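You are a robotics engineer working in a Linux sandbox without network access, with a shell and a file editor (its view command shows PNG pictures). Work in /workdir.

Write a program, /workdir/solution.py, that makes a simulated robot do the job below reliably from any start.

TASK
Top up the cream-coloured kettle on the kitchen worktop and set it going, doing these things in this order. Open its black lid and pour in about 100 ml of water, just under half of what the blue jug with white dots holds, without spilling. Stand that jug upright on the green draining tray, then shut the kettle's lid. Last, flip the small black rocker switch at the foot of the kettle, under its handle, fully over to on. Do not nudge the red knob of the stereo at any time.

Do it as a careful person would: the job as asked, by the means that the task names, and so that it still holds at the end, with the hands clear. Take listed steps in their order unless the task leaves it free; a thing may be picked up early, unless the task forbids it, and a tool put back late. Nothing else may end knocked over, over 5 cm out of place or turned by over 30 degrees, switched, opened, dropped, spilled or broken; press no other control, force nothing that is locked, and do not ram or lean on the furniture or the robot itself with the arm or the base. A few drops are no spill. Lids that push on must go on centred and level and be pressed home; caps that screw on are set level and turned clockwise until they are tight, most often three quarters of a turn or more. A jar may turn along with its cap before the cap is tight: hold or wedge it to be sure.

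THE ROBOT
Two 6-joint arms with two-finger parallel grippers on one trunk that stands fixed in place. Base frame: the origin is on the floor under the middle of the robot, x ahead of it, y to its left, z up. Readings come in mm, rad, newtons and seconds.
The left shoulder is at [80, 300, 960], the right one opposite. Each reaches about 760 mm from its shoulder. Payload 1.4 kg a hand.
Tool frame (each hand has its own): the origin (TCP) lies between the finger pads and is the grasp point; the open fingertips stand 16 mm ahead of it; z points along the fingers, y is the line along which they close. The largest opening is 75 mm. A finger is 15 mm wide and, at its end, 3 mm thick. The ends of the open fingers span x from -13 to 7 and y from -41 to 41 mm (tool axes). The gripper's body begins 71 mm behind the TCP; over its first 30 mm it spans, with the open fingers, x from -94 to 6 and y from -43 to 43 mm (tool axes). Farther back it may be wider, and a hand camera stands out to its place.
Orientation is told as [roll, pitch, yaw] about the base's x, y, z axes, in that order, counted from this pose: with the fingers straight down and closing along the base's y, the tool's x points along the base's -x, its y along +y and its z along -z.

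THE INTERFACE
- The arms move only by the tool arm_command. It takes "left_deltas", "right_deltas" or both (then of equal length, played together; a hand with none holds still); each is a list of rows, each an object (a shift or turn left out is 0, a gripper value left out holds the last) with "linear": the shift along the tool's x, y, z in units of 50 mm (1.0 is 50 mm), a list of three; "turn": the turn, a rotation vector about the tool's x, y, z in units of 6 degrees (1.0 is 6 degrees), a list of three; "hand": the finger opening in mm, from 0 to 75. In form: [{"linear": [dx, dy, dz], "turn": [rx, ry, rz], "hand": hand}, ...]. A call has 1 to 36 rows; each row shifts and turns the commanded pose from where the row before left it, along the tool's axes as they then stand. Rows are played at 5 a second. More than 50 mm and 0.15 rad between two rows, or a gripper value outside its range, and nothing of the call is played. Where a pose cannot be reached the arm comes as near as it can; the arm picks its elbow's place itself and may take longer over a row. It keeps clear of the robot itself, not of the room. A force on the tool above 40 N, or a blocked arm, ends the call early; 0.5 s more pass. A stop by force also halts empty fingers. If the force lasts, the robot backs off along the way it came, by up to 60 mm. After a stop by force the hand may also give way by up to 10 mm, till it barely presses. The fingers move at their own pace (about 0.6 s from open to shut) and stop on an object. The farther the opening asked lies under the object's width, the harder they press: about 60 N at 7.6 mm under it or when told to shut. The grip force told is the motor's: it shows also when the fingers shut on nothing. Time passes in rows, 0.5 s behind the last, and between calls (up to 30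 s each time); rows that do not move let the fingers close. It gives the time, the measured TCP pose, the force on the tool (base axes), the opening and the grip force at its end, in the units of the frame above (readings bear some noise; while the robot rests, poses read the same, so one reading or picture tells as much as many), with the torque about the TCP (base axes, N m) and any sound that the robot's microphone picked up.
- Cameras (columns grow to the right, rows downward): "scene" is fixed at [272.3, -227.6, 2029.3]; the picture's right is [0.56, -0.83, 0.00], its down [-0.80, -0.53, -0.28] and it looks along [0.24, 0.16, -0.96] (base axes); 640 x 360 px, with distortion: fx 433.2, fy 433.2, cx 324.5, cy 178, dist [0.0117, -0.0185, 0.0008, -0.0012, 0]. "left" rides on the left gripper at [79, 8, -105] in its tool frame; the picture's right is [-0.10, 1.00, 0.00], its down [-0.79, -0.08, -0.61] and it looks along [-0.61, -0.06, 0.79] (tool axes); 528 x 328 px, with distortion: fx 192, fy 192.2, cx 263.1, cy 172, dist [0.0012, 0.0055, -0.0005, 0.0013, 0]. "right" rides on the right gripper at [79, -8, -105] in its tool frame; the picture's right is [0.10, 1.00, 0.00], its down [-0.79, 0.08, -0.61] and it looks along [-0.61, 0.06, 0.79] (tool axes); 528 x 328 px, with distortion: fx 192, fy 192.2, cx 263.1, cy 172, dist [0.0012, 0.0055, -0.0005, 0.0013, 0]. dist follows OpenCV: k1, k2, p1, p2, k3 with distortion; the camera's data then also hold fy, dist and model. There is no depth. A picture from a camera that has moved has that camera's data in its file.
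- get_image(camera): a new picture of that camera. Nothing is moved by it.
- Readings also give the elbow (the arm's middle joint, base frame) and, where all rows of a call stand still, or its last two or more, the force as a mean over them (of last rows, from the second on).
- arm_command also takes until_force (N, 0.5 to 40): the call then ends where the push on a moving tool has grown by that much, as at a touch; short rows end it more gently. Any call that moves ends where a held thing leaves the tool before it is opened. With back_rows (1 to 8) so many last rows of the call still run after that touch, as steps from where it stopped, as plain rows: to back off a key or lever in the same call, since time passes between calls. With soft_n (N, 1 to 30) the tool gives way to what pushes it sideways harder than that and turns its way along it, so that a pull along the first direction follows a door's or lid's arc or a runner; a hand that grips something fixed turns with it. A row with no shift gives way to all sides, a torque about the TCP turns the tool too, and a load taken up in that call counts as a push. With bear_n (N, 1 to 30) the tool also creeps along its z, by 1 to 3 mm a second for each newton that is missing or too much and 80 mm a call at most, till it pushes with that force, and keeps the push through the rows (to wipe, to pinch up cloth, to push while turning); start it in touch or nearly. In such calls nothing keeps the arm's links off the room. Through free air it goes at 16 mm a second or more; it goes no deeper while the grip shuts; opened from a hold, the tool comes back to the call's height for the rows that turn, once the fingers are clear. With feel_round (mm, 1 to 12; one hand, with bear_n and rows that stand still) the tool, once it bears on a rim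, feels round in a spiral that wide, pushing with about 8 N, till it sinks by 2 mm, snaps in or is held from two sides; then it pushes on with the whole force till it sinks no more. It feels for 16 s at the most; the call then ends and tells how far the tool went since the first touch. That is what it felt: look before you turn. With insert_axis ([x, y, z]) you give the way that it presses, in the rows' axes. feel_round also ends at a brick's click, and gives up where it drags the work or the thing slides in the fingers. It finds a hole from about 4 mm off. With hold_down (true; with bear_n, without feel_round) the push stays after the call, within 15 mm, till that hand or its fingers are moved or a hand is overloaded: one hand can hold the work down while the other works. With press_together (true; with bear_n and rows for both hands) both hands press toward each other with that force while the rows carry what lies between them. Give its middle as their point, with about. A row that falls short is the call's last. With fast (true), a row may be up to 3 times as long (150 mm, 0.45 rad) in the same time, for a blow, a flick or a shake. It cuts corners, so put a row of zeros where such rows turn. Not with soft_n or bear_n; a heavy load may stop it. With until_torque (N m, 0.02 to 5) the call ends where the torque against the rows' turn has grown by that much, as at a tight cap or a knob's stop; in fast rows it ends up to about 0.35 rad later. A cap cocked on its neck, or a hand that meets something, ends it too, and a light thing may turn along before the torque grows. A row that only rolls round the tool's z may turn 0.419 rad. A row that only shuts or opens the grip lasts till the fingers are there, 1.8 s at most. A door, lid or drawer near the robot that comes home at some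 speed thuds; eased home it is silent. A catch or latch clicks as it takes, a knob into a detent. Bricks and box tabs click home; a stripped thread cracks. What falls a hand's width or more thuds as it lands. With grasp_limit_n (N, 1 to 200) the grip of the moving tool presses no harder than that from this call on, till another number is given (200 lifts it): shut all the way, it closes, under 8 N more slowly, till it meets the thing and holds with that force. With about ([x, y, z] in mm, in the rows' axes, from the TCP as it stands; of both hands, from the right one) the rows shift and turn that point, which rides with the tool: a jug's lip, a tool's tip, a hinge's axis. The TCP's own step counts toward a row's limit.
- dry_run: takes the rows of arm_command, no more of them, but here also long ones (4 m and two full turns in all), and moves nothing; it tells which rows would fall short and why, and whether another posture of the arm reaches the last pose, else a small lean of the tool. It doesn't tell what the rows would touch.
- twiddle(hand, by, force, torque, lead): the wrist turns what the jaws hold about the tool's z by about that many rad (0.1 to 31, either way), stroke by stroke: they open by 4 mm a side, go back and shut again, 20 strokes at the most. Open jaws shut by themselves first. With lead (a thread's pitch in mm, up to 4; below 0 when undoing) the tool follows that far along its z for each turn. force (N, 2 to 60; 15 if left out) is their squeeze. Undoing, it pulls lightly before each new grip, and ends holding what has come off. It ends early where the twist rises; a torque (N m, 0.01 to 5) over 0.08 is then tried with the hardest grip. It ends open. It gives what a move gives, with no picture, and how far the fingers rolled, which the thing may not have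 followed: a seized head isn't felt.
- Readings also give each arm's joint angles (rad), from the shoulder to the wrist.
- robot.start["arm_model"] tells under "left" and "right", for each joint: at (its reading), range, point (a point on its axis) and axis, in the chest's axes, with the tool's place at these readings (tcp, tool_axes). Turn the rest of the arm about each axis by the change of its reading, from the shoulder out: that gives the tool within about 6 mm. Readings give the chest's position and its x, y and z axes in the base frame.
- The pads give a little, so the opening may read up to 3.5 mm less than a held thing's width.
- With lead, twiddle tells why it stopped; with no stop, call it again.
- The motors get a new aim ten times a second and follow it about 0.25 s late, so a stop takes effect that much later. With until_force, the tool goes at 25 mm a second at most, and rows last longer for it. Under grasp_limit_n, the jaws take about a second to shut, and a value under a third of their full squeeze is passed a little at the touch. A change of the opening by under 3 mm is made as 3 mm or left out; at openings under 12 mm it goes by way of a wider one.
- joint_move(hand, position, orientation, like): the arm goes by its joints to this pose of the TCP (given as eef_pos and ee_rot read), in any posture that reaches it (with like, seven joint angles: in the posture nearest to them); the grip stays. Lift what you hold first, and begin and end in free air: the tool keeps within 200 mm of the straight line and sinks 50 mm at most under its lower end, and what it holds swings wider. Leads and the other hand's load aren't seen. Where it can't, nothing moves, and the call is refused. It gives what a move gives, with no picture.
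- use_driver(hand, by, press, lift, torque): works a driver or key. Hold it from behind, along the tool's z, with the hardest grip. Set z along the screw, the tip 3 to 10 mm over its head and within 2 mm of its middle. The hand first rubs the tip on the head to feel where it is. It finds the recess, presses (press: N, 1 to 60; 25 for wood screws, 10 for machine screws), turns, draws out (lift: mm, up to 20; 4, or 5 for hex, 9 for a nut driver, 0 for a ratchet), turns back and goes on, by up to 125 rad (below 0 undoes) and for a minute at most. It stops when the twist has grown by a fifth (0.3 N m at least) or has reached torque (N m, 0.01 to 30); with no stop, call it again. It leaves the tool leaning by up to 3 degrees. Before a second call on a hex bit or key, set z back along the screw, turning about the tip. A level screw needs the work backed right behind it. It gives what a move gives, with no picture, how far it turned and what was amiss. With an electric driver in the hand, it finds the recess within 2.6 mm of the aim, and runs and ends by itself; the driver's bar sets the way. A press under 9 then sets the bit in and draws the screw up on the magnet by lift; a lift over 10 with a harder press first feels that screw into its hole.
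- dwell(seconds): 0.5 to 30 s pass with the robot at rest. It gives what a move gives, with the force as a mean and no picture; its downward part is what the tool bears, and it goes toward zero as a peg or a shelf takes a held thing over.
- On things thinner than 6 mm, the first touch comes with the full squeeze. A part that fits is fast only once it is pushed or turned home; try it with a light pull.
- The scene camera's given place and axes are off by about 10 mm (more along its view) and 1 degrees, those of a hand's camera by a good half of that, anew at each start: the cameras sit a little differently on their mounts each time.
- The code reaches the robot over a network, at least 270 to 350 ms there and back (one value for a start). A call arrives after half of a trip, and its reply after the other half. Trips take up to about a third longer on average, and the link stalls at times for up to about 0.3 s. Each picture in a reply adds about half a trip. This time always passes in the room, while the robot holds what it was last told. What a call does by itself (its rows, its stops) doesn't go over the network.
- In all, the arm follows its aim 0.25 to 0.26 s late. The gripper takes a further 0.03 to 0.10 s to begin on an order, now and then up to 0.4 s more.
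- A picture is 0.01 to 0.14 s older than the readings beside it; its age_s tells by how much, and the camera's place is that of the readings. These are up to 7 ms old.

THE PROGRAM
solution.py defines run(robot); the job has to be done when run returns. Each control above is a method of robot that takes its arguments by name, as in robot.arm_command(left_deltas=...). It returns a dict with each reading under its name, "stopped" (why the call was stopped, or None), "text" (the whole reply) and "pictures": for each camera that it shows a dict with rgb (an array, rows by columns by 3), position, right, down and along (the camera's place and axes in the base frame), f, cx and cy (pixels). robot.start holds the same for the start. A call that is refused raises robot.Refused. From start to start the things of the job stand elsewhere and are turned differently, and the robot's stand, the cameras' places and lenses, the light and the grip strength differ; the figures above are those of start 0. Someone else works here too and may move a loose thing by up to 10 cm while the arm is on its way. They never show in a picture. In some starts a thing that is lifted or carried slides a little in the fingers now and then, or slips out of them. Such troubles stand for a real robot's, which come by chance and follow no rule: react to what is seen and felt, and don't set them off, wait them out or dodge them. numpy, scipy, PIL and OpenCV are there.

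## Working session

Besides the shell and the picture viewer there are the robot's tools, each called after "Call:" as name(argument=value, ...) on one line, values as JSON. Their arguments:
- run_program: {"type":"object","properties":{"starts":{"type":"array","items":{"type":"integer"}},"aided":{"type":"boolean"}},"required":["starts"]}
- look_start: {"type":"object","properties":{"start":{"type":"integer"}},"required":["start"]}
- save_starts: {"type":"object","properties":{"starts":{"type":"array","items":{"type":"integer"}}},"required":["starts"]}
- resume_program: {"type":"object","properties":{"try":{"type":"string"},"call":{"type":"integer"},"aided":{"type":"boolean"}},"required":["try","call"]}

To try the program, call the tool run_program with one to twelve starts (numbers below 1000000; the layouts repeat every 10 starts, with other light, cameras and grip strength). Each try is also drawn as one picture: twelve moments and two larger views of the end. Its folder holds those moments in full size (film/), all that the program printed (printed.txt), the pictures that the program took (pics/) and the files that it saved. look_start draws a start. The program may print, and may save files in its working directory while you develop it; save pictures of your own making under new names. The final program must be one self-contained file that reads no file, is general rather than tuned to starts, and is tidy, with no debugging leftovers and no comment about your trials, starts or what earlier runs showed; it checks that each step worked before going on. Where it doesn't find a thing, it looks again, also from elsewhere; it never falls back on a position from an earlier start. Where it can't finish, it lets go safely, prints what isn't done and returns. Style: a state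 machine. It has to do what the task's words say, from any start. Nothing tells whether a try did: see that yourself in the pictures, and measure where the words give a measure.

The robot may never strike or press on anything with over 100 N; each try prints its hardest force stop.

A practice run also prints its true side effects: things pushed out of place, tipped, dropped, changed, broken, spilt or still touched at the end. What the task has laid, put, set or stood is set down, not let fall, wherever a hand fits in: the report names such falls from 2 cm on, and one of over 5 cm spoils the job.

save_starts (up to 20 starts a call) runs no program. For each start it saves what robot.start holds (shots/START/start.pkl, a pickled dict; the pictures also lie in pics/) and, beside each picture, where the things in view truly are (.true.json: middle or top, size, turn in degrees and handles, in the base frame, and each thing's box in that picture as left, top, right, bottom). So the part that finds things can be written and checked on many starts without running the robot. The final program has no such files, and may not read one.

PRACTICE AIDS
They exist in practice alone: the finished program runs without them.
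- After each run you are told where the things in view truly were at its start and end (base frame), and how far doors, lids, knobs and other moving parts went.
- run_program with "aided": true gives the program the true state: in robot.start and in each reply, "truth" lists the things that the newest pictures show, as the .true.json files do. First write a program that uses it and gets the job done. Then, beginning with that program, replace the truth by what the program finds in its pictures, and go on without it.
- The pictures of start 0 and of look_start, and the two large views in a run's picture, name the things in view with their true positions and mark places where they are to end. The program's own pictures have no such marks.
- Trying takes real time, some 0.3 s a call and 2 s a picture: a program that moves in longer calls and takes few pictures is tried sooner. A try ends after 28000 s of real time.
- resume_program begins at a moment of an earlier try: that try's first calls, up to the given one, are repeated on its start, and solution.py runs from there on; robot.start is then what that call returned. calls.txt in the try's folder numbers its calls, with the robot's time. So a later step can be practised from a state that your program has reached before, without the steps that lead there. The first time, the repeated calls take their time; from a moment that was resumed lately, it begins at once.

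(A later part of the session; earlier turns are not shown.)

```bash
cd /workdir; grep -v "joints allow a turn about the tool's z of: \[[-0-9., ]*\]\"\]$" runs/009_start0/printed.txt | head -150 | cut -c1-190
```

```text
    move t=2.7 [ 320.  340. 1050.] err [-1.1 -0.8 -4.6] [0.1 0.8 0.3] sag [0. 0. 0.] F [-2.7, -0.6, -4.0]
    move t=5.3 [ 330. -320. 1050.] err [ 1.7 -0.9 -1.6] [ 0.   0.2 -0.2] sag [0. 0. 0.] F [1.6, 1.2, -0.7]
== find_kettle t=5.3
    move t=7.8 [ 370.  170. 1070.] err [-2.1  2.  -0.4] [ 0.   0.3 -0.1] sag [0. 0. 0.] F [2.4, -0.4, 1.9]
  look0 left t=7.8 at [ 368.7  167.4 1069.3] flex [ 1.3  1.3 -6.1] open 74.9
   find_kettle (P([613.8 111.9 832.1] yaw -90.7 tilt 0.0), 0.94)  TRUE [610.  120.3] z 846.0 yaw -90.0 tilt 0
== open_lid t=7.8
    move t=10.8 [ 428.8  141.9 1057.1] err [-2.8  1.3 -1.1] [0.1 0.3 0.3] sag [0. 0. 0.] F [1.7, -1.5, 1.3]
  look1 left t=10.8 at [ 427.1  142.8 1055.9] flex [ 1.2  1.1 -6.5] open 74.9
   find_kettle (P([614.4 115.2 833.1] yaw -90.2 tilt 0.0), 0.93)  TRUE [610.  120.3] z 846.0 yaw -90.0 tilt 0
    move t=15.6 [ 551.6  138.5 1089.1] err [-4.8 -0.4 -1.7] [-0.1  0.7  0.4] sag [0. 0. 0.] F [-3.8, 2.3, -1.1]
    move t=17.0 [ 551.6  138.5 1089.1] err [ 0.3  0.4 -0.2] [-0.  -0.1 -0. ] sag [3.9 0.3 1.4] F [-3.7, 1.4, -3.2]
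  look2 left t=17.0 at [ 553.1  139.1 1088.9] flex [ 1.1  0.8 -6.4] open 54.9
   find_kettle (P([611.9 117.8 835.1] yaw -90.0 tilt 0.0), 0.83)  TRUE [610.  120.3] z 846.0 yaw -90.0 tilt 0
    move t=19.4 [ 581.8  135.2 1080.3] err [-1.  -0.1  0.9] [ 0.1 -0.2 -0.2] sag [3.9 0.3 1.4] F [-5.1, 1.4, -2.0]
    move t=21.5 [ 609.9  130.2 1071.1] err [-1.   1.7  0.3] [ 0.  -0.2 -0.2] sag [3.9 0.3 1.4] F [-8.0, 2.1, -2.6]
    move t=22.9 [ 609.9  130.2 1071.1] err [2.2 0.5 2.1] [-0.  -0.5 -0.2] sag [ 4.6 -1.   1.1] F [-3.6, 1.3, -0.3]
    move t=24.4 [ 609.9  130.2 1071.1] err [ 1.8 -0.3  2.1] [-0.1 -0.5 -0.2] sag [ 2.8 -1.4 -0.5] F [-1.0, 0.8, 1.3]
    move t=25.8 [ 609.9  130.2 1071.1] err [ 0.9 -0.1  1. ] [ 0.1 -0.1  0. ] sag [ 1.4 -1.2 -2.2] F [-1.6, 0.5, -0.5]
   shut 23.1 21.3
    move t=34.2 [ 609.9   45.7 1126. ] err [-2.7 -2.3  0.2] [-0.2  0.7 -0.2] sag [ 1.4 -1.2 -2.2] F [-7.4, 5.0, -1.9]
    move t=38.1 [ 544.4   26.1 1140.8] err [ 4.4 -2.5 -8. ] [0.4 0.6 0. ] sag [ 1.4 -1.2 -2.2] F [4.0, -4.0, -0.4]
  look3 left t=38.1 at [ 549.7   24.9 1133.3] flex [ 0.  -0.7 -5.7] open 50.0
   find_angle (85.00, 0.73)  TRUE 82.0
    move t=43.2 [ 320.  340. 1050.] err [ 3.3 -0.7  1.1] [ 0.4 -0.4  0.5] sag [ 1.4 -1.2 -2.2] F [1.1, -0.3, 1.8]
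== find_jug t=43.2
    move t=45.3 [ 380. -220. 1060.] err [-3.7 -0.2 -2.3] [-0.   0.5  0.1] sag [0. 0. 0.] F [-5.1, -3.0, -5.3]
  look4 right t=45.3 at [ 376.1 -221.4 1058.7] flex [ 1.4  2.7 -2.2] open 74.9
   find_kettle (P([616.3 129.6 834.4] yaw -88.0 tilt 0.0), 0.83)  TRUE [610.  120.3] z 846.0 yaw -90.0 tilt 0
   find_jug (P([700.5 -56.7 839.6] yaw 179.3 tilt 0.0), 0.69)  TRUE [698.5 -60. ] z 830.0 yaw 180.0 tilt 0
== free_handle t=45.3
    move t=51.5 [588.7 -91.9 929.4] err [-3.7 -0.7  1.8] [-0.1  0.3 -0.4] sag [0. 0. 0.] F [-5.9, -1.3, -0.1]
    move t=53.0 [588.7 -91.9 929.4] err [-0.9  0.3 -0.8] [ 0.1  0.3 -0.2] sag [ 3.   0.6 -1.5] F [-7.5, -2.3, 1.0]
  look5 right t=53.0 at [586.  -90.7 929.6] flex [ 0.7  3.1 -0.7] open 32.2
   find_kettle (P([606.8 121.7 846. ] yaw -89.0 tilt 0.0), 0.89)  TRUE [610.  120.3] z 846.0 yaw -90.0 tilt 0
   find_jug (P([692.9 -61.4 845.2] yaw -180.0 tilt 0.0), 0.72)  TRUE [698.5 -60. ] z 830.0 yaw 180.0 tilt 0
    move t=55.3 [598.3 -81.  922.4] err [-0.6 -2.4  0.2] [0.3 0.3 0.1] sag [ 3.   0.6 -1.5] F [-5.1, -0.8, 0.3]
    move t=56.7 [598.3 -81.  922.4] err [ 1.  -0.5  0.2] [0.3 0.1 0.3] sag [ 3.4  2.5 -1.6] F [-4.5, -1.7, 0.4]
    move t=59.0 [615.8 -63.5 909.2] err [2.8 0.2 3.6] [ 0.  -1.   0.4] sag [ 3.4  2.5 -1.6] F [-7.4, -3.6, 1.3]
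    move t=60.5 [615.8 -63.5 909.2] err [2.6 0.5 1.5] [-0.1 -0.5 -0.1] sag [ 1.2  2.3 -4.5] F [-0.8, -0.6, 1.3]
    move t=61.9 [615.8 -63.5 909.2] err [2.4 0.3 1. ] [-0.  -0.5 -0. ] sag [-0.9  1.9 -5.6] F [1.2, -0.1, 2.0]
    move t=63.4 [615.8 -63.5 909.2] err [-0.2  0.3 -2.3] [ 0.1  0.3 -0.2] sag [-2.8  1.6 -6.4] F [2.9, -0.2, 1.9]
    move t=64.8 [615.8 -63.5 909.2] err [-0.5  0.3 -2.5] [-0.1  0.3 -0.1] sag [-2.7  1.3 -4.6] F [1.0, 0.2, -0.8]
   shut 12.9 6.6
    move t=71.3 [624.6 -98.7 909.2] err [-3.4  5.1 -4.7] [0.4 1.  0.2] sag [-2.7  1.3 -4.6] F [-0.8, 1.0, -0.5]
    move t=72.7 [624.6 -98.7 909.2] err [-2.7  1.  -4.2] [-0.1  1.1  0.4] sag [ 0.  -2.8 -0.9] F [5.7, 1.6, -0.2]
    move t=74.2 [624.6 -98.7 909.2] err [-2.1  0.6 -4.1] [-0.1  0.8  0.3] sag [ 2.1 -3.6  2.5] F [2.9, 1.7, -0.4]
    move t=75.7 [624.6 -98.7 909.2] err [-0.9 -0.5 -4.2] [-0.3  0.3 -0.2] sag [ 3.8 -4.1  5.7] F [4.0, 0.8, -0.7]
    move t=77.1 [624.6 -98.7 909.2] err [-0.5 -1.7 -4. ] [-0.3  0.4  0. ] sag [ 4.5 -3.7  9. ] F [-6.3, 1.0, -2.8]
    move t=81.0 [ 590.8 -134.3  932.5] err [ 5.9 -2.5  2. ] [ 0.1 -0.7 -0.5] sag [ 4.5 -3.7  9. ] F [9.3, 2.4, -0.5]
  look6 right t=81.0 at [ 595.7 -136.3  935.2] flex [ 0.5  3.  -0.4] open 36.0
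   find_jug (P([693.4 -52.9 846.2] yaw -151.4 tilt 0.0), 0.54)  TRUE [699.1 -51.1] z 830.0 yaw -148.0 tilt 0
== fetch_jug t=81.0
    move t=84.8 [ 599.4 -104.2  934.7] err [ 5.  -5.6 12.8] [-0.1 -2.4 -0. ] sag [ 4.5 -3.7  9. ] F [-3.9, -1.5, -0.5]
    move t=86.4 [ 599.4 -104.2  934.7] err [ 2.  -0.6  6.9] [ 0.2 -0.9 -0.2] sag [ 0.5  0.8 -1.2] F [-1.3, -0.9, 0.9]
    move t=87.9 [ 599.4 -104.2  934.7] err [ 0.2  0.3 -0.7] [-0.1  0.  -0.2] sag [-1.1  1.2 -6.7] F [-2.6, -1.2, 1.0]
  look7 right t=87.9 at [ 599.5 -104.8  935. ] flex [ 1.1  3.3 -1.9] open 40.2
   find_kettle (P([607.2 124.2 844.9] yaw -89.2 tilt 0.0), 0.77)  TRUE [610.  120.3] z 846.0 yaw -90.0 tilt 0
   find_jug (P([693.6 -48.  844.7] yaw -151.4 tilt 0.0), 0.67)  TRUE [699.1 -51.1] z 830.0 yaw -148.0 tilt 0
    move t=90.5 [619.1 -88.6 917.8] err [-0.4 -1.3 -1.2] [-0.5  0.3  0.1] sag [-1.1  1.2 -6.7] F [-5.8, -2.9, -0.2]
    move t=92.0 [619.1 -88.6 917.8] err [-0.1  0.9 -0.5] [-0.   0.2 -0.2] sag [-0.9  2.3 -5.8] F [-2.9, -0.8, 1.1]
    move t=94.3 [639.2 -77.6 901.7] err [-0.   1.1  0. ] [ 0.2 -0.1 -0. ] sag [-0.9  2.3 -5.8] F [-6.8, -2.6, 0.6]
   shut 10.8 60.3
    move t=98.5 [639.2 -77.6 939.7] err [ -6.8  -1.3 -29.5] [-1.1  3.9 -0.1] sag [-0.9  2.3 -5.8] F [-1.2, -1.6, -4.0]
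    move t=100.6 [639.2 -77.6 939.7] err [ -7.7  -2.5 -24.4] [-1.2  3.9 -0.4] sag [ 4.6  3.4 17.8] F [5.8, 1.3, -2.0]
    move t=102.4 [639.2 -77.6 939.7] err [ -3.7  -1.4 -12.4] [-0.6  2.2 -0.3] sag [10.8  5.4 37.4] F [1.3, 1.3, -4.6]
    move t=104.0 [639.2 -77.6 939.7] err [ 1.4  0.6 -2.1] [ 0.   0.1 -0. ] sag [13.8  6.5 47.3] F [5.9, 2.4, -3.8]
  look8 right t=104.0 at [639.9 -77.1 938.6] flex [ 0.9  3.6 -1.9] open 10.8
   find_held_jug (P([693.4 -48.2 879.2] yaw -151.4 tilt 2.4), 0.86)  TRUE [699.9 -49.4] z 861.0 yaw -152.0 tilt 0
    move t=108.9 [496.5 -92.6 939.5] err [ 4.   1.8 14. ] [-0.4 -1.1  1.4] sag [13.8  6.5 47.3] F [4.8, 2.6, -1.3]
    move t=110.7 [476.5 -84.6 923.6] err [ 3.3  1.2 15.4] [-0.6 -1.4  1.6] sag [13.8  6.5 47.3] F [5.3, 2.1, -1.0]
    move t=112.3 [476.5 -84.6 923.6] err [ 1.   0.2 11.5] [ 0.3 -1.3  0.1] sag [11.1  5.6 35. ] F [0.8, 0.7, -0.1]
    move t=114.0 [476.5 -84.6 923.6] err [-0.4  0.1  5.4] [ 0.5 -0.8 -0.3] sag [10.3  5.4 25.7] F [-1.1, -1.5, -1.5]
    move t=115.4 [476.5 -84.6 923.6] err [-1.   0.2  1.4] [ 0.2 -0.4 -0.1] sag [10.6  5.3 21.4] F [-2.5, -3.0, -2.7]
  look9 right t=115.4 at [474.6 -85.6 925.8] flex [ 2.5  2.  -3.6] open 10.8
   find_held_jug (P([539.  -78.9 871. ] yaw -172.6 tilt 2.0), 0.82)  TRUE [543.3 -80.9] z 851.0 yaw -172.0 tilt 4
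    move t=118.0 [476.2 -84.7 911. ] err [-1.8  1.1  1.9] [-0.2 -0.2  0.1] sag [10.6  5.3 21.4] F [-0.3, 1.5, 0.5]
    move t=119.4 [476.2 -84.7 911. ] err [-1.4  0.2 -1.3] [-0.3  0.1  0. ] sag [12.   4.5 19.8] F [-0.8, -0.3, -0.4]
    move t=121.5 [476.2 -84.7 901. ] err [-0.6 -0.5 -0.5] [-0.3  0.1 -0.1] sag [12.   4.5 19.8] F [-1.2, -0.1, 0.1]
    move t=124.1 [476.2 -84.7 899. ] err [-1.   0.3  0.4] [-0.1  0.1  0.1] sag [0. 0. 0.] F [-1.2, -0.8, 0.5]
    move t=128.3 [424.9 -91.3 931.4] err [ 2.8  2.2 -0.4] [-0.  -0.2  0.2] sag [0. 0. 0.] F [3.1, 1.6, -0.4]
== gauge t=128.3
    move t=130.3 [389.2 -75.8 994.9] err [-1.  -0.3 -7.9] [-0.3  0.8 -0.1] sag [0. 0. 0.] F [1.7, -0.4, -1.3]
    move t=135.4 [ 521.2  -41.8 1009.9] err [-2.7  1.1  2.3] [ 0.5 -0.1 -0.2] sag [0. 0. 0.] F [-1.4, -0.9, 1.0]
  look10 right t=135.4 at [ 516.9  -39.6 1012.5] flex [ 2.5  2.  -3.6] open 19.9
   find_jug (P([548.4 -69.2 846.5] yaw -171.4 tilt 0.0), 0.43)  TRUE [543.3 -77.9] z 830.0 yaw -172.0 tilt 0
   water_level (84.18, 0.19) 
    move t=139.7 [389.2 -75.8 994.9] err [ 2.7  0.2 -1.8] [-0.3  0.5  0.4] sag [0. 0. 0.] F [3.6, 4.3, 1.4]
   ML (243.32, 243.32)
== pour t=139.7
    move t=143.6 [432.8 -86.8 906.4] err [0.5 3.  1.7] [-0.2  0.   0.2] sag [0. 0. 0.] F [-0.5, 0.7, 4.0]
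    move t=145.1 [432.8 -86.8 906.4] err [-0.6  0.1  0.1] [-0.2  0.2  0. ] sag [-0.4 -2.4 -1.3] F [1.0, 2.3, 0.8]
  look11 right t=145.1 at [430.7 -87.1 907.4] flex [ 1.1  2.3 -4.1] open 39.9
   find_kettle (P([602.6 120.6 846.2] yaw -89.5 tilt 0.0), 0.68)  TRUE [610.  120.3] z 846.0 yaw -90.0 tilt 0
   find_jug (P([533.5 -77.2 843.5] yaw -171.5 tilt 0.0), 0.54)  TRUE [543.3 -77.9] z 830.0 yaw -172.0 tilt 0
    move t=147.0 [417.8 -94.4 903.4] err [9.1 2.3 0.3] [-0.7  0.7  0.7] sag [-0.4 -2.4 -1.3] F [1.4, 0.5, 0.5]
    move t=148.5 [417.8 -94.4 903.4] err [ 2.9  0.  -1.8] [-0.9  1.1  0.2] sag [-7.7 -4.3 -1.6] F [2.1, 1.6, -2.3]
    move t=150.0 [417.8 -94.4 903.4] err [2.5 0.9 3.4] [0.1 0.7 0.3] sag [-10.   -4.3  -0.1] F [1.1, 0.0, -2.3]
    move t=151.2 [417.8 -94.4 903.4] err [2.5 0.9 3.4] [0.1 0.7 0.3] sag [-12.   -5.   -2.9] F [1.1, -0.1, -2.5]
    move t=152.7 [417.8 -94.4 903.4] err [0.8 2.  3.4] [ 0.2  0.7 -0.2] sag [-14.   -5.8  -5.6] F [1.4, -0.1, 0.1]
  look12 right t=152.7 at [416.9 -92.7 908. ] flex [ 1.4  2.1 -4.2] open 39.9
   find_kettle (P([601.4 123.  846.1] yaw -89.5 tilt 0.0), 0.68)  TRUE [610.  120.3] z 846.0 yaw -90.0 tilt 0
   find_jug (P([532.4 -74.9 843.6] yaw -171.5 tilt 0.0), 0.56)  TRUE [543.3 -77.9] z 830.0 yaw -172.0 tilt 0
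    move t=155.2 [443.4 -88.2 902.1] err [-2.5  1.9  5.3] [ 1.1 -0.6 -0.6] sag [-14.   -5.8  -5.6] F [-2.7, -0.7, 2.0]
    move t=156.7 [443.4 -88.2 902.1] err [-0.8  0.3  0.2] [ 0.1 -0.   0.2] sag [-12.   -7.3  -9.8] F [-3.2, -1.7, 2.3]
    move t=158.9 [471.  -84.1 900.6] err [-1.3 -0.1  0.9] [ 0.2 -0.3  0.2] sag [-12.   -7.3  -9.8] F [-2.8, -0.5, 2.3]
    move t=160.3 [471.  -84.1 900.6] err [-0.9  0.2 -1.1] [ 0.2 -0.1  0.2] sag [-11.   -7.2 -10.5] F [-2.3, -0.8, 3.1]
   shut 10.8 60.2
    move t=164.1 [471.  -84.1 925.6] err [ -2.3  -2.3 -22.4] [-2.2  3.2  0.3] sag [-11.   -7.2 -10.5] F [0.7, 0.1, -5.0]
    move t=165.9 [471.  -84.1 925.6] err [ -2.4  -2.8 -20.3] [-2.5  3.4  0.1] sag [-9.2 -5.4  7.4] F [-1.7, -1.7, -4.6]
    move t=167.9 [471.  -84.1 925.6] err [ 0.5 -0.6 -7.5] [-1.1  1.3 -0.2] sag [-7.3 -3.1 23.7] F [0.1, -0.2, -3.9]
    move t=169.3 [471.  -84.1 925.6] err [ 2.1  0.7 -1.6] [-0.2  0.3 -0.1] sag [-7.7 -2.6 29.6] F [-0.1, 0.3, -4.8]
  look13 right t=169.3 at [471.5 -83.2 925.2] flex [ 1.1  2.7 -4.1] open 10.8
   find_held_jug (P([539.7 -74.1 878. ] yaw -172.1 tilt 6.4), 0.55)  TRUE [546.3 -76.3] z 855.0 yaw -173.0 tilt 0
    move t=176.6 [ 524.1  146.2 1137.7] err [ 9.   8.6 -2.4] [-0.1 -1.9  0.1] sag [-7.7 -2.6 29.6] F [-7.8, -8.5, -7.2]
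    move t=178.2 [ 524.1  146.2 1137.7] err [ 6.3  6.2 -9.9] [-0.8 -0.5 -0. ] sag [-14.9  -9.5  31.6] F [0.4, -0.5, -4.9]
    move t=179.8 [ 524.1  146.2 1137.7] err [ 2.7  1.9 -4.6] [-0.6  0.   0.1] sag [-19.9 -14.5  39.5] F [5.4, 6.5, -1.4]
    move t=181.3 [ 524.1  146.2 1137.7] err [ 0.7  0.4 -3.8] [-0.5  0.6  0.2] sag [-22.1 -16.1  43.1] F [3.4, 5.2, -2.0]
    move t=182.8 [ 524.1  146.2 1137.7] err [-0.5 -0.8  0.8] [-0.1  0.3 -0.3] sag [-22.6 -16.4  46.2] F [5.1, 5.6, -0.8]
  look14 right t=182.8 at [ 522.1  145.1 1139.6] flex [ 1.5  3.1 -4.2] open 10.8
   find_held_jug (P([ 584.   174.3 1083.5] yaw -156.8 tilt 1.0), 0.47)  TRUE [588.7 173.8] z 1051.0 yaw -157.0 tilt 7
    move t=184.9 [ 520.4  142.5 1139.6] err [ 0.3 -0.1  2.8] [ 0.7  0.  -0.6] sag [-22.6 -16.4  46.2] F [6.2, 7.6, 0.3]
  look15 right t=184.9 at [ 519.3  142.5 1143. ] flex [ 1.4  3.  -4.3] open 10.8
   find_held_jug (P([ 578.1  170.5 1079.8] yaw -156.7 tilt 1.9), 0.42)  TRUE [585.6 171.2] z 1054.0 yaw -156.0 tilt 8
    move t=187.3 [ 521.4  143.1 1144.5] err [ 0.8  0.1 -1.5] [-0.5 -0.1  0.4] sag [-20.9 -15.9  47.4] F [2.5, 4.1, -1.5]
    move t=203.2 [ 516.8  153.5 1124.2] err [ 1.  -1.6 -5. ] [-1.9 -0.5  0.1] sag [-20.9 -15.9  47.4] F [4.8, 4.7, -2.3]
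  look16 right t=203.2 at [ 516.9  151.3 1119.3] flex [ 3.2  1.4 -3.8] open 10.8
   find_held_jug (P([ 555.4  216.2 1076.9] yaw -157.6 tilt 47.7), 0.79)  TRUE [580.  192.2] z 1028.0 yaw -153.0 tilt 48
    move t=206.0 [ 520.8  156.4 1123.7] err [ 1.9  0.2 10.9] [ 2.  -1.8  1.1] sag [-17.8 -11.8  50. ] F [-1.7, -2.0, -2.1]
    move t=207.6 [ 520.8  156.4 1123.7] err [1.7 0.1 7.1] [ 1.7 -1.3  0.8] sag [-19.3 -12.   41.3] F [1.1, 1.1, -1.5]
    move t=209.1 [ 520.8  156.4 1123.7] err [ 1.5 -1.5 -3.7] [ 0.1  0.  -0. ] sag [-20.6 -12.   35.6] F [2.9, 1.1, -1.9]
    move t=210.6 [ 520.8  156.4 1123.7] err [-0.2 -0.2 -4.8] [-0.2  0.4 -0.2] sag [-21.8 -10.9  38.6] F [0.3, -0.7, -3.4]
   TEXT ["right joints allow a turn about the tool's z of: [1.047, -2.967]", 'stops so far: 1', 'stopped in row 24 (right hand): the arm was blocked; the commanded pose is now the measured o
   TROUBLE the right arm was stopped: stopped in row 24 (right hand): the arm was blocked; the commanded pose is now the measured one
Traceback (most recent call last):
  File "solution.py", line 1150, in run
    try:_run(sp)
        ~~~~^^^^
  File "solution.py", line 1076, in run
    Job(robot).run()
    ~~~~~~~~~~~~~~^^
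  File "solution.py", line 1072, in run
    state = getattr(self, state)()
  File "solution.py", line 1137, in g
    try:r=f(s)
          ~^^^
  File "solution.py", line 1019, in pour
    self.tip(final - 4, final, 3, 15)
    ~~~~~~~~^^^^^^^^^^^^^^^^^^^^^^^^^
  File "solution.py", line 936, in tip
```

View /workdir/runs/009_start0/film.png

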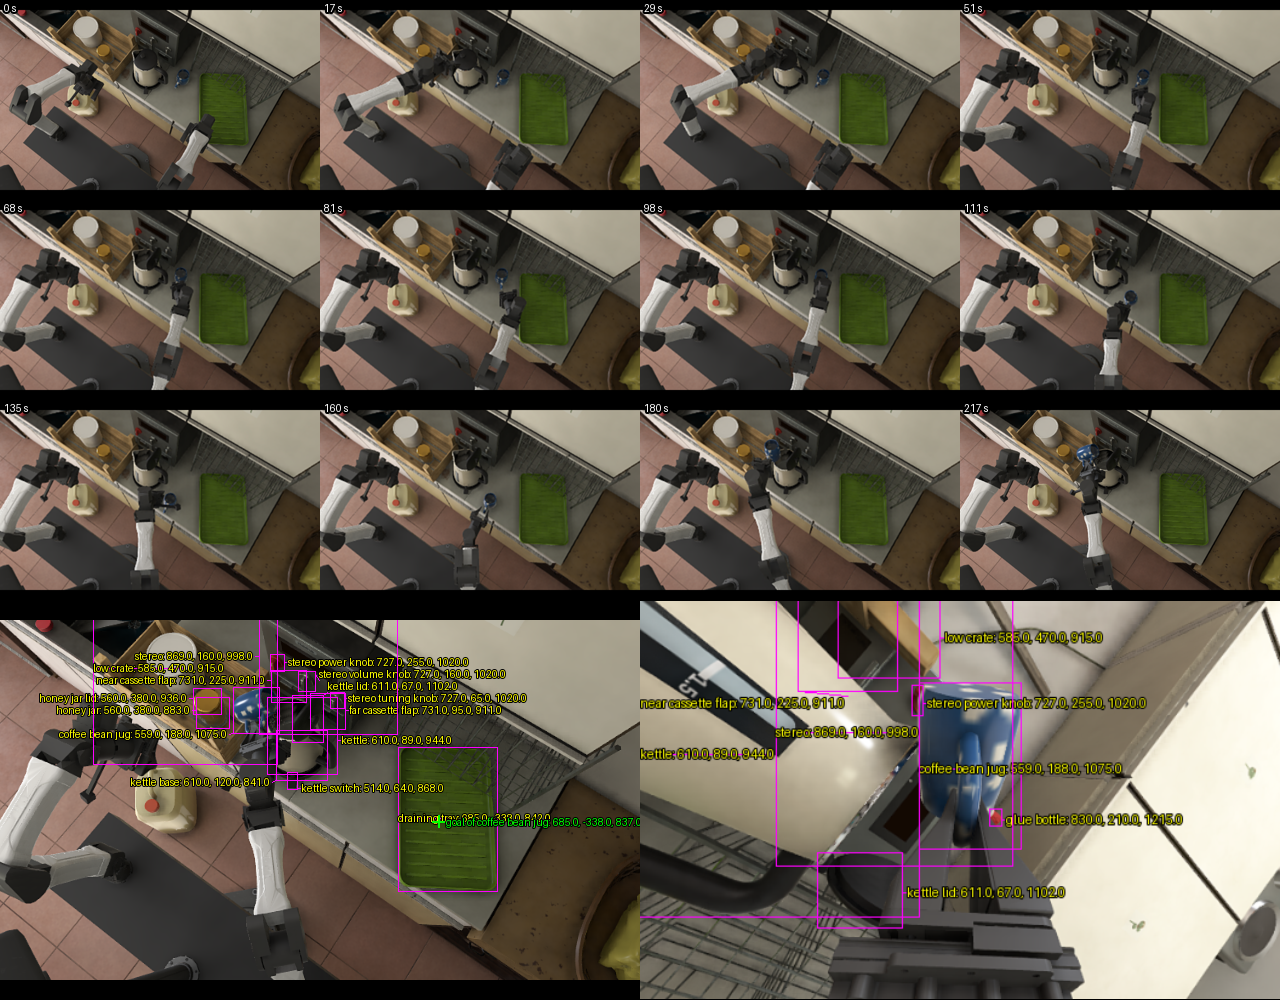

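```bash
cd /workdir && ls && wc -l src/*.py harness.py dev.py && cat mk.sh && cat src/a_geom.py src/b_view.py
```

```text
bundle.py
dev.py
e1.py
fitfing.py
fitj.py
fitk.py
fitl.py
harness.py
lib0.py
lib0b.py
mk.sh
pics
runs
sheet.py
shots
solution.py
src
start0
t1.py
t10.py
t11.py
t12.py
t13.py
t2.py
t3.py
t4.py
t5.py
t6.py
t7.py
t8.py
t9.py
tab.py
util.py
vis0.py
   96 src/a_geom.py
  222 src/b_view.py
   51 src/c_hand.py
  130 src/d_arm.py
  211 src/e_things.py
   45 src/f_room.py
  315 src/g_job.py
   75 harness.py
   52 dev.py
 1197 total
#!/bin/bash
# mk.sh [final|quiet|verbose] [extra file]
cd /workdir
python3 - "$@" <<'P'
import glob,sys,re
mode=sys.argv[1]
s='\n\n\n'.join(open(f).read().strip('\n') for f in sorted(glob.glob('src/[a-g]_*.py')))+'\n'
if mode!='final':
    job=open('src/g_job.py').read();job=job[job.index('# ---- the states'):]
    if '# ---- the machine' in job: job=job[:job.index('# ---- the machine')]
    st=[n for n in re.findall(r'    def (\w+)\(self\)',job) if n!='run']
    s+=f'\nVERBOSE={mode=="verbose"}\nSTATES_TRACED={st}\n'
    if len(sys.argv)>2: s+=open(sys.argv[2]).read()
    s+=open('harness.py').read()
open('solution.py','w').write(s);compile(s,'solution.py','exec')
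P
import itertools

import cv2
import numpy as np
from scipy.spatial.transform import Rotation

UP = np.array([0.0, 0.0, 1.0])
TOOL_DOWN = np.diag([-1.0, 1.0, -1.0])


# ------------------------------------------------------------------ geometry

def vec(*values):
    return np.array(values, float)


def unit(v):
    return v / np.maximum(np.linalg.norm(v, axis=-1, keepdims=True), 1e-9)


def turn(rotvec):
    return cv2.Rodrigues(np.asarray(rotvec, float))[0]


def rotvec_of(matrix):
    return Rotation.from_matrix(matrix).as_rotvec()


def about(axis, degrees):
    return turn(np.radians(degrees) * np.asarray(axis, float))


def heading(degrees):
    return vec(np.cos(np.radians(degrees)), np.sin(np.radians(degrees)), 0)


def bearing(v):
    return np.degrees(np.arctan2(v[1], v[0]))


def wrap(degrees):
    return (degrees + 180) % 360 - 180


def aim(azimuth, dip, roll=0.0):
    """Tool axes with the fingers pointing along azimuth, dip degrees below level."""
    return about(UP, azimuth) @ about([0, 1, 0], dip - 90) @ TOOL_DOWN @ about(UP, roll)


def grid(*axes):
    return np.array(list(itertools.product(*axes)), float)


class Pose:
    """A rigid frame: pose(points) maps points out of it, a @ b chains two."""

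    def __init__(self, p=(0, 0, 0), R=np.eye(3)):
        self.p, self.R = np.array(p, float), np.array(R, float)

    def __call__(self, points):
        return np.asarray(points, float) @ self.R.T + self.p

    def __matmul__(self, other):
        return Pose(self(other.p), self.R @ other.R)

    def inv(self):
        return Pose(-self.R.T @ self.p, self.R.T)

    def shifted(self, by):
        return Pose(self.p + by, self.R)

    def turned(self, rotation, centre):
        return Pose(centre + rotation @ (self.p - centre), rotation @ self.R)

    def toward(self, other, part):
        return Pose(self.p + part * (other.p - self.p),
                    self.R @ turn(part * rotvec_of(self.R.T @ other.R)))

    def gap(self, other):
        """Distance in mm and angle in degrees to another pose."""
        return (np.linalg.norm(other.p - self.p),
                np.degrees(np.linalg.norm(rotvec_of(self.R.T @ other.R))))

    @property
    def yaw(self):
        return bearing(self.R[:, 0])

    @property
    def tilt(self):
        return np.degrees(np.arccos(np.clip(self.R[2, 2], -1, 1)))


def standing(x, y, z, yaw):
    return Pose((x, y, z), about(UP, yaw))


# ------------------------------------------------------------------ pictures

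class View:
    """One picture, with the camera's pose and the pixels that the own hand leaves free."""

    def __init__(self, picture):
        self.rgb = picture["rgb"]
        self.height, self.width = self.rgb.shape[:2]
        u, _, v = np.linalg.svd(np.stack([picture[k] for k in ("right", "down", "along")], 1))
        self.camera = Pose(picture["position"], u @ v)
        self.K = np.array([[picture["f"], 0, picture["cx"]],
                           [0, picture.get("fy", picture["f"]), picture["cy"]], [0, 0, 1.0]])
        self.dist = np.array(picture.get("dist", np.zeros(5)), float)
        self.free = np.ones((self.height, self.width), np.uint8)
        smooth = cv2.GaussianBlur(self.rgb.astype(np.float32), (0, 0), 0.7)
        colour = smooth / smooth.mean()
        self.light = np.sqrt(colour.mean(2))
        cast = np.median(((colour + 0.02) / (colour.mean(2, keepdims=True) + 0.02))[::4, ::4], axis=(0, 1))
        red, green, blue = np.moveaxis(colour / cast, 2, 0)
        self.blue = blue - red
        self.green = (2 * green - blue - red) / (2 * green + blue + red + 0.3)

    def project(self, points):
        c = (np.asarray(points, float) - self.camera.p) @ self.camera.R
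        x, y = np.moveaxis(c[..., :2] / np.maximum(c[..., 2:], 1.0), -1, 0)
        k1, k2, p1, p2, k3 = self.dist
        r = np.minimum(x * x + y * y, 4.0)
        gain = 1 + r * (k1 + r * (k2 + r * k3))
        x, y = (x * gain + 2 * p1 * x * y + p2 * (r + 2 * x * x),
                y * gain + 2 * p2 * x * y + p1 * (r + 2 * y * y))
        return np.stack([self.K[0, 0] * x + self.K[0, 2], self.K[1, 1] * y + self.K[1, 2]], -1)

    def rays(self, pixels):
        flat = cv2.undistortPoints(np.asarray(pixels, float).reshape(-1, 1, 2), self.K, self.dist)[:, 0]
        return unit(np.c_[flat, np.ones(len(flat))] @ self.camera.R.T)

    def sample(self, image, pixels, nearest=False):
        uv = np.clip(pixels, -99, 9999).astype(np.float32).reshape(len(pixels), -1, 2)
        out = cv2.remap(image, uv, None, cv2.INTER_NEAREST if nearest else cv2.INTER_LINEAR,
                        borderMode=cv2.BORDER_CONSTANT if nearest else cv2.BORDER_REPLICATE)
        return out.reshape(pixels.shape[:-1] + image.shape[2:])

    def shows(self, pixels):
        return self.sample(self.free, pixels, nearest=True) > 0

    def cover(self, points, margin=3):
        """Mark the convex hull of some points in space as hidden."""
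        hull = cv2.convexHull(np.clip(self.project(points), -9999, 9999).round().astype(np.int32))
        cv2.fillConvexPoly(self.free, hull, 0)
        cv2.polylines(self.free, [hull], True, 0, 2 * margin + 1)


def room_tilt(view, tool_axes, spread):
    """The rotation that sets a camera square with the room's straight edges, and its doubt in degrees.

    spread tells how far, in degrees about each tool axis, the camera may be off.
    """
    grey = np.clip(255 * view.light / np.percentile(view.light, 99), 0, 255).astype(np.uint8)
    found = cv2.createLineSegmentDetector().detect(grey)[0]
    ends = np.zeros((0, 2, 2)) if found is None else found.reshape(-1, 2, 2).astype(float)
    length = np.linalg.norm(ends[:, 0] - ends[:, 1], axis=1)
    ends, length = ends[length > 14], length[length > 14]
    if len(ends) < 10:
        return np.eye(3), 90.0
    on_tray = view.sample(cv2.dilate(view.green, np.ones((5, 5))), ends.mean(1)) > 0.12
    length = length * view.shows(ends.mean(1)) * ~on_tray + 1e-3
    a, b = view.rays(ends[:, 0]), view.rays(ends[:, 1])
    normal, middle = unit(np.cross(a, b)), unit(a + b)
    sigma = np.hypot(0.005, 0.35 / length)

    def misfit(axes):
        lever = np.sqrt(np.maximum(1 - (middle @ axes) ** 2, 0.02))
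        return normal @ axes / lever, lever

    errors = grid(*(np.arange(-np.ceil(2.5 * s), 2.5 * s + 1) for s in spread))
    tries = Rotation.from_rotvec(np.radians(errors) @ tool_axes.T).as_matrix()
    least = np.abs(misfit(tries)[0]).min(2)
    support = (length * np.exp(-0.5 * (least / np.hypot(sigma, 0.012)) ** 2)).sum(1)
    axes = tries[np.argmax(np.log(support + 1) - 0.04 * ((errors / spread) ** 2).sum(1))]
    rows = np.arange(len(ends))
    for _ in range(15):
        error, lever = misfit(axes)
        which = np.abs(error).argmin(1)
        error = error[rows, which]
        jacobian = np.cross(axes.T[which], normal) / lever[rows, which, None]
        weight = 1 / sigma ** 2 / (1 + (error / sigma / 1.5) ** 2) ** 2
        hessian = jacobian.T @ (jacobian * weight[:, None]) + 100 * np.eye(3)
        axes = turn(-np.linalg.solve(hessian, jacobian.T @ (weight * error))) @ axes
    return axes.T, np.degrees(np.sqrt(np.trace(np.linalg.inv(hessian))))


# ------------------------------------------------------------------ outlines and their fit

DARK, ANY, BRIGHT = 1, 0, -1    # how the inner side of an edge compares with the outer


def edge(points, inner, kind, seen=True):
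    """Rows of an outline: point, next point along, a point on the inner side, kind, visible."""
    points = np.asarray(points, float)
    rows = np.empty((len(points), 11))
    rows[:, 0:3], rows[:, 3:6] = points, points + unit(np.gradient(points, axis=0))
    rows[:, 6:9], rows[:, 9], rows[:, 10] = inner, kind, seen
    return rows


def placed(pose, rows):
    return np.c_[pose(rows[:, :9].reshape(-1, 3)).reshape(-1, 9), rows[:, 9:]]


def polyline(corners, count):
    corners = np.asarray(corners, float)
    at = np.linspace(0, len(corners) - 1, 2 * count + 1)[1::2]
    return np.stack([np.interp(at, np.arange(len(corners)), c) for c in corners.T], 1)


def ring(radius, z, degrees):
    a = np.radians(degrees)
    return np.stack(np.broadcast_arrays(radius * np.cos(a), radius * np.sin(a), z), -1)


def flanks(profile, count, eye, kind):
    """Both silhouettes of a turned shape with the given (radius, height) profile."""
    radius, z = polyline(profile, count).T
    cosine = (radius - np.gradient(radius, z) * (z - eye[2])) / max(np.hypot(eye[0], eye[1]), 1.0)
    half = np.degrees(np.arccos(np.clip(cosine, -0.99, 0.99)))
    return np.vstack([edge(ring(radius, z, bearing(eye) + side * half), ring(0, z, 0), kind, np.abs(cosine) < 0.9)
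                      for side in (-1, 1)])


def tube(corners, radius, count, eye, kind):
    """Both silhouettes of a round bar."""
    middle = polyline(corners, count)
    across = np.cross(unit(np.gradient(middle, axis=0)), unit(middle - eye))
    return np.vstack([edge(middle + side * radius * unit(across), middle, kind,
                           np.linalg.norm(across, axis=1) > 0.4) for side in (-1, 1)])


def silhouette(points, count, eye, kind):
    """The outline of a convex piece, given by points on it."""
    middle = points.mean(0)
    ahead = unit(middle - eye)
    side = unit(np.cross(ahead, [0.1, 0.2, 1]))
    flat = (points - eye) @ np.c_[side, np.cross(ahead, side)] / ((points - eye) @ ahead)[:, None]
    order = cv2.convexHull(flat.astype(np.float32), returnPoints=False)[:, 0]
    order = np.r_[order, order[0]]
    length = np.r_[0, np.cumsum(np.linalg.norm(np.diff(flat[order], axis=0), axis=1))]
    at = np.linspace(0, length[-1], count, endpoint=False)
    return edge(np.stack([np.interp(at, length, c) for c in points[order].T], 1), middle, kind)


def overlaps(rows, eye, profile, way):
    """Which rows lie behind (way 1) or in front of (way -1) a turned shape."""
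    radius, z = np.array(profile, float).T
    ray = rows[:, None, :3] + way * unit(eye - rows[:, :3])[:, None] * np.arange(4, 200, 6.0)[:, None]
    return (np.hypot(ray[..., 0], ray[..., 1]) < np.interp(ray[..., 2], z, radius, 0, 0) - way).any(1)


def in_picture(view, rows):
    """Pixels and outward normals of an outline."""
    pixel = view.project(rows[:, 0:3])
    normal = unit(view.project(rows[:, 3:6]) - pixel)[:, ::-1] * [1, -1]
    outward = np.sum(normal * (pixel - view.project(rows[:, 6:9])), 1)
    return pixel, normal * np.where(outward < 0, -1, 1)[:, None]


def find_edges(view, image, pixel, normal, kind, reach):
    """Offset and height of the best step in the image along each normal."""
    along = np.arange(-reach - 1, reach + 1.1, 0.5)
    line = pixel[:, None] + normal[:, None] * along[:, None]
    side = (normal[:, ::-1] * [1, -1])[:, None]
    profile = sum(view.sample(image, line + k * side) for k in (-1, 0, 1)) / 3
    step = profile[:, 4:] - profile[:, :-4]
    step = np.where(kind[:, None] == ANY, np.abs(step), kind[:, None] * step)
    along = along[2:-2]
    peak = (step[:, 1:-1] >= step[:, :-2]) & (step[:, 1:-1] >= step[:, 2:])
    merit = peak * np.sqrt(np.maximum(step[:, 1:-1], 0)) * np.exp(-0.7 * (along[1:-1] / reach) ** 2)
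    i, best = np.arange(len(pixel)), merit.argmax(1) + 1
    before, top, after = step[i, best - 1], step[i, best], step[i, best + 1]
    offset = along[best] + 0.25 * np.clip((after - before) / np.maximum(2 * top - before - after, 1e-6), -1, 1)
    return offset, top * (merit.max(1) > 0)


def search_outline(view, image, rows, shifts, contrast, blur):
    """The score of an outline under each of many shifts in space."""
    rows = rows[rows[:, 10] > 0]
    if not len(rows):
        return np.zeros(len(shifts))
    smooth = cv2.GaussianBlur(image, (0, 0), blur)
    normal = in_picture(view, rows)[1] * blur * 1.3
    pixel = view.project(rows[:, :3] + shifts[:, None])
    step = view.sample(smooth, pixel + normal) - view.sample(smooth, pixel - normal)
    step = np.where(rows[:, 9] == ANY, 0.5 * np.abs(step), rows[:, 9] * step)
    return (np.tanh(step / contrast) * view.shows(pixel)).sum(1)


def fit_outline(view, image, outline, start, sigma, contrast, reaches=(7, 5, 4, 3, 2, 2)):
    """Fit the numbers behind outline(numbers) to the image's edges.

    Returns the numbers, the share of the visible outline that lies on an edge, and their doubt.
    """
    start, sigma = np.array(start, float), np.array(sigma, float)
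    move = np.zeros(len(start))
    for reach in reaches:
        numbers = start + sigma * move
        rows = outline(numbers)
        pixel, normal = in_picture(view, rows)
        visible = (rows[:, 10] > 0) & view.shows(pixel)
        offset, height = find_edges(view, image, pixel, normal, rows[:, 9], reach)
        trust = visible * np.clip(height / contrast - 0.3, 0, 1)
        jacobian = np.stack([np.sum((view.project(outline(numbers + 0.01 * d)[:, :3]) - pixel) * normal, 1) / 0.01
                             for d in np.diag(sigma)], 1)
        change = np.zeros(len(start))
        for _ in range(6):
            error = offset - jacobian @ change
            weight = 2 * trust / (1 + (error / (0.35 * reach + 0.2)) ** 2) ** 2
            hessian = jacobian.T @ (jacobian * weight[:, None]) + np.eye(len(start))
            change = np.linalg.solve(hessian, jacobian.T @ (weight * offset) - move)
        move += change
    share = np.sum(trust * (np.abs(error) < 1.2)) / max(visible.sum(), 12)
    return start + sigma * move, share, sigma * np.sqrt(np.diag(np.linalg.inv(hessian)))
```

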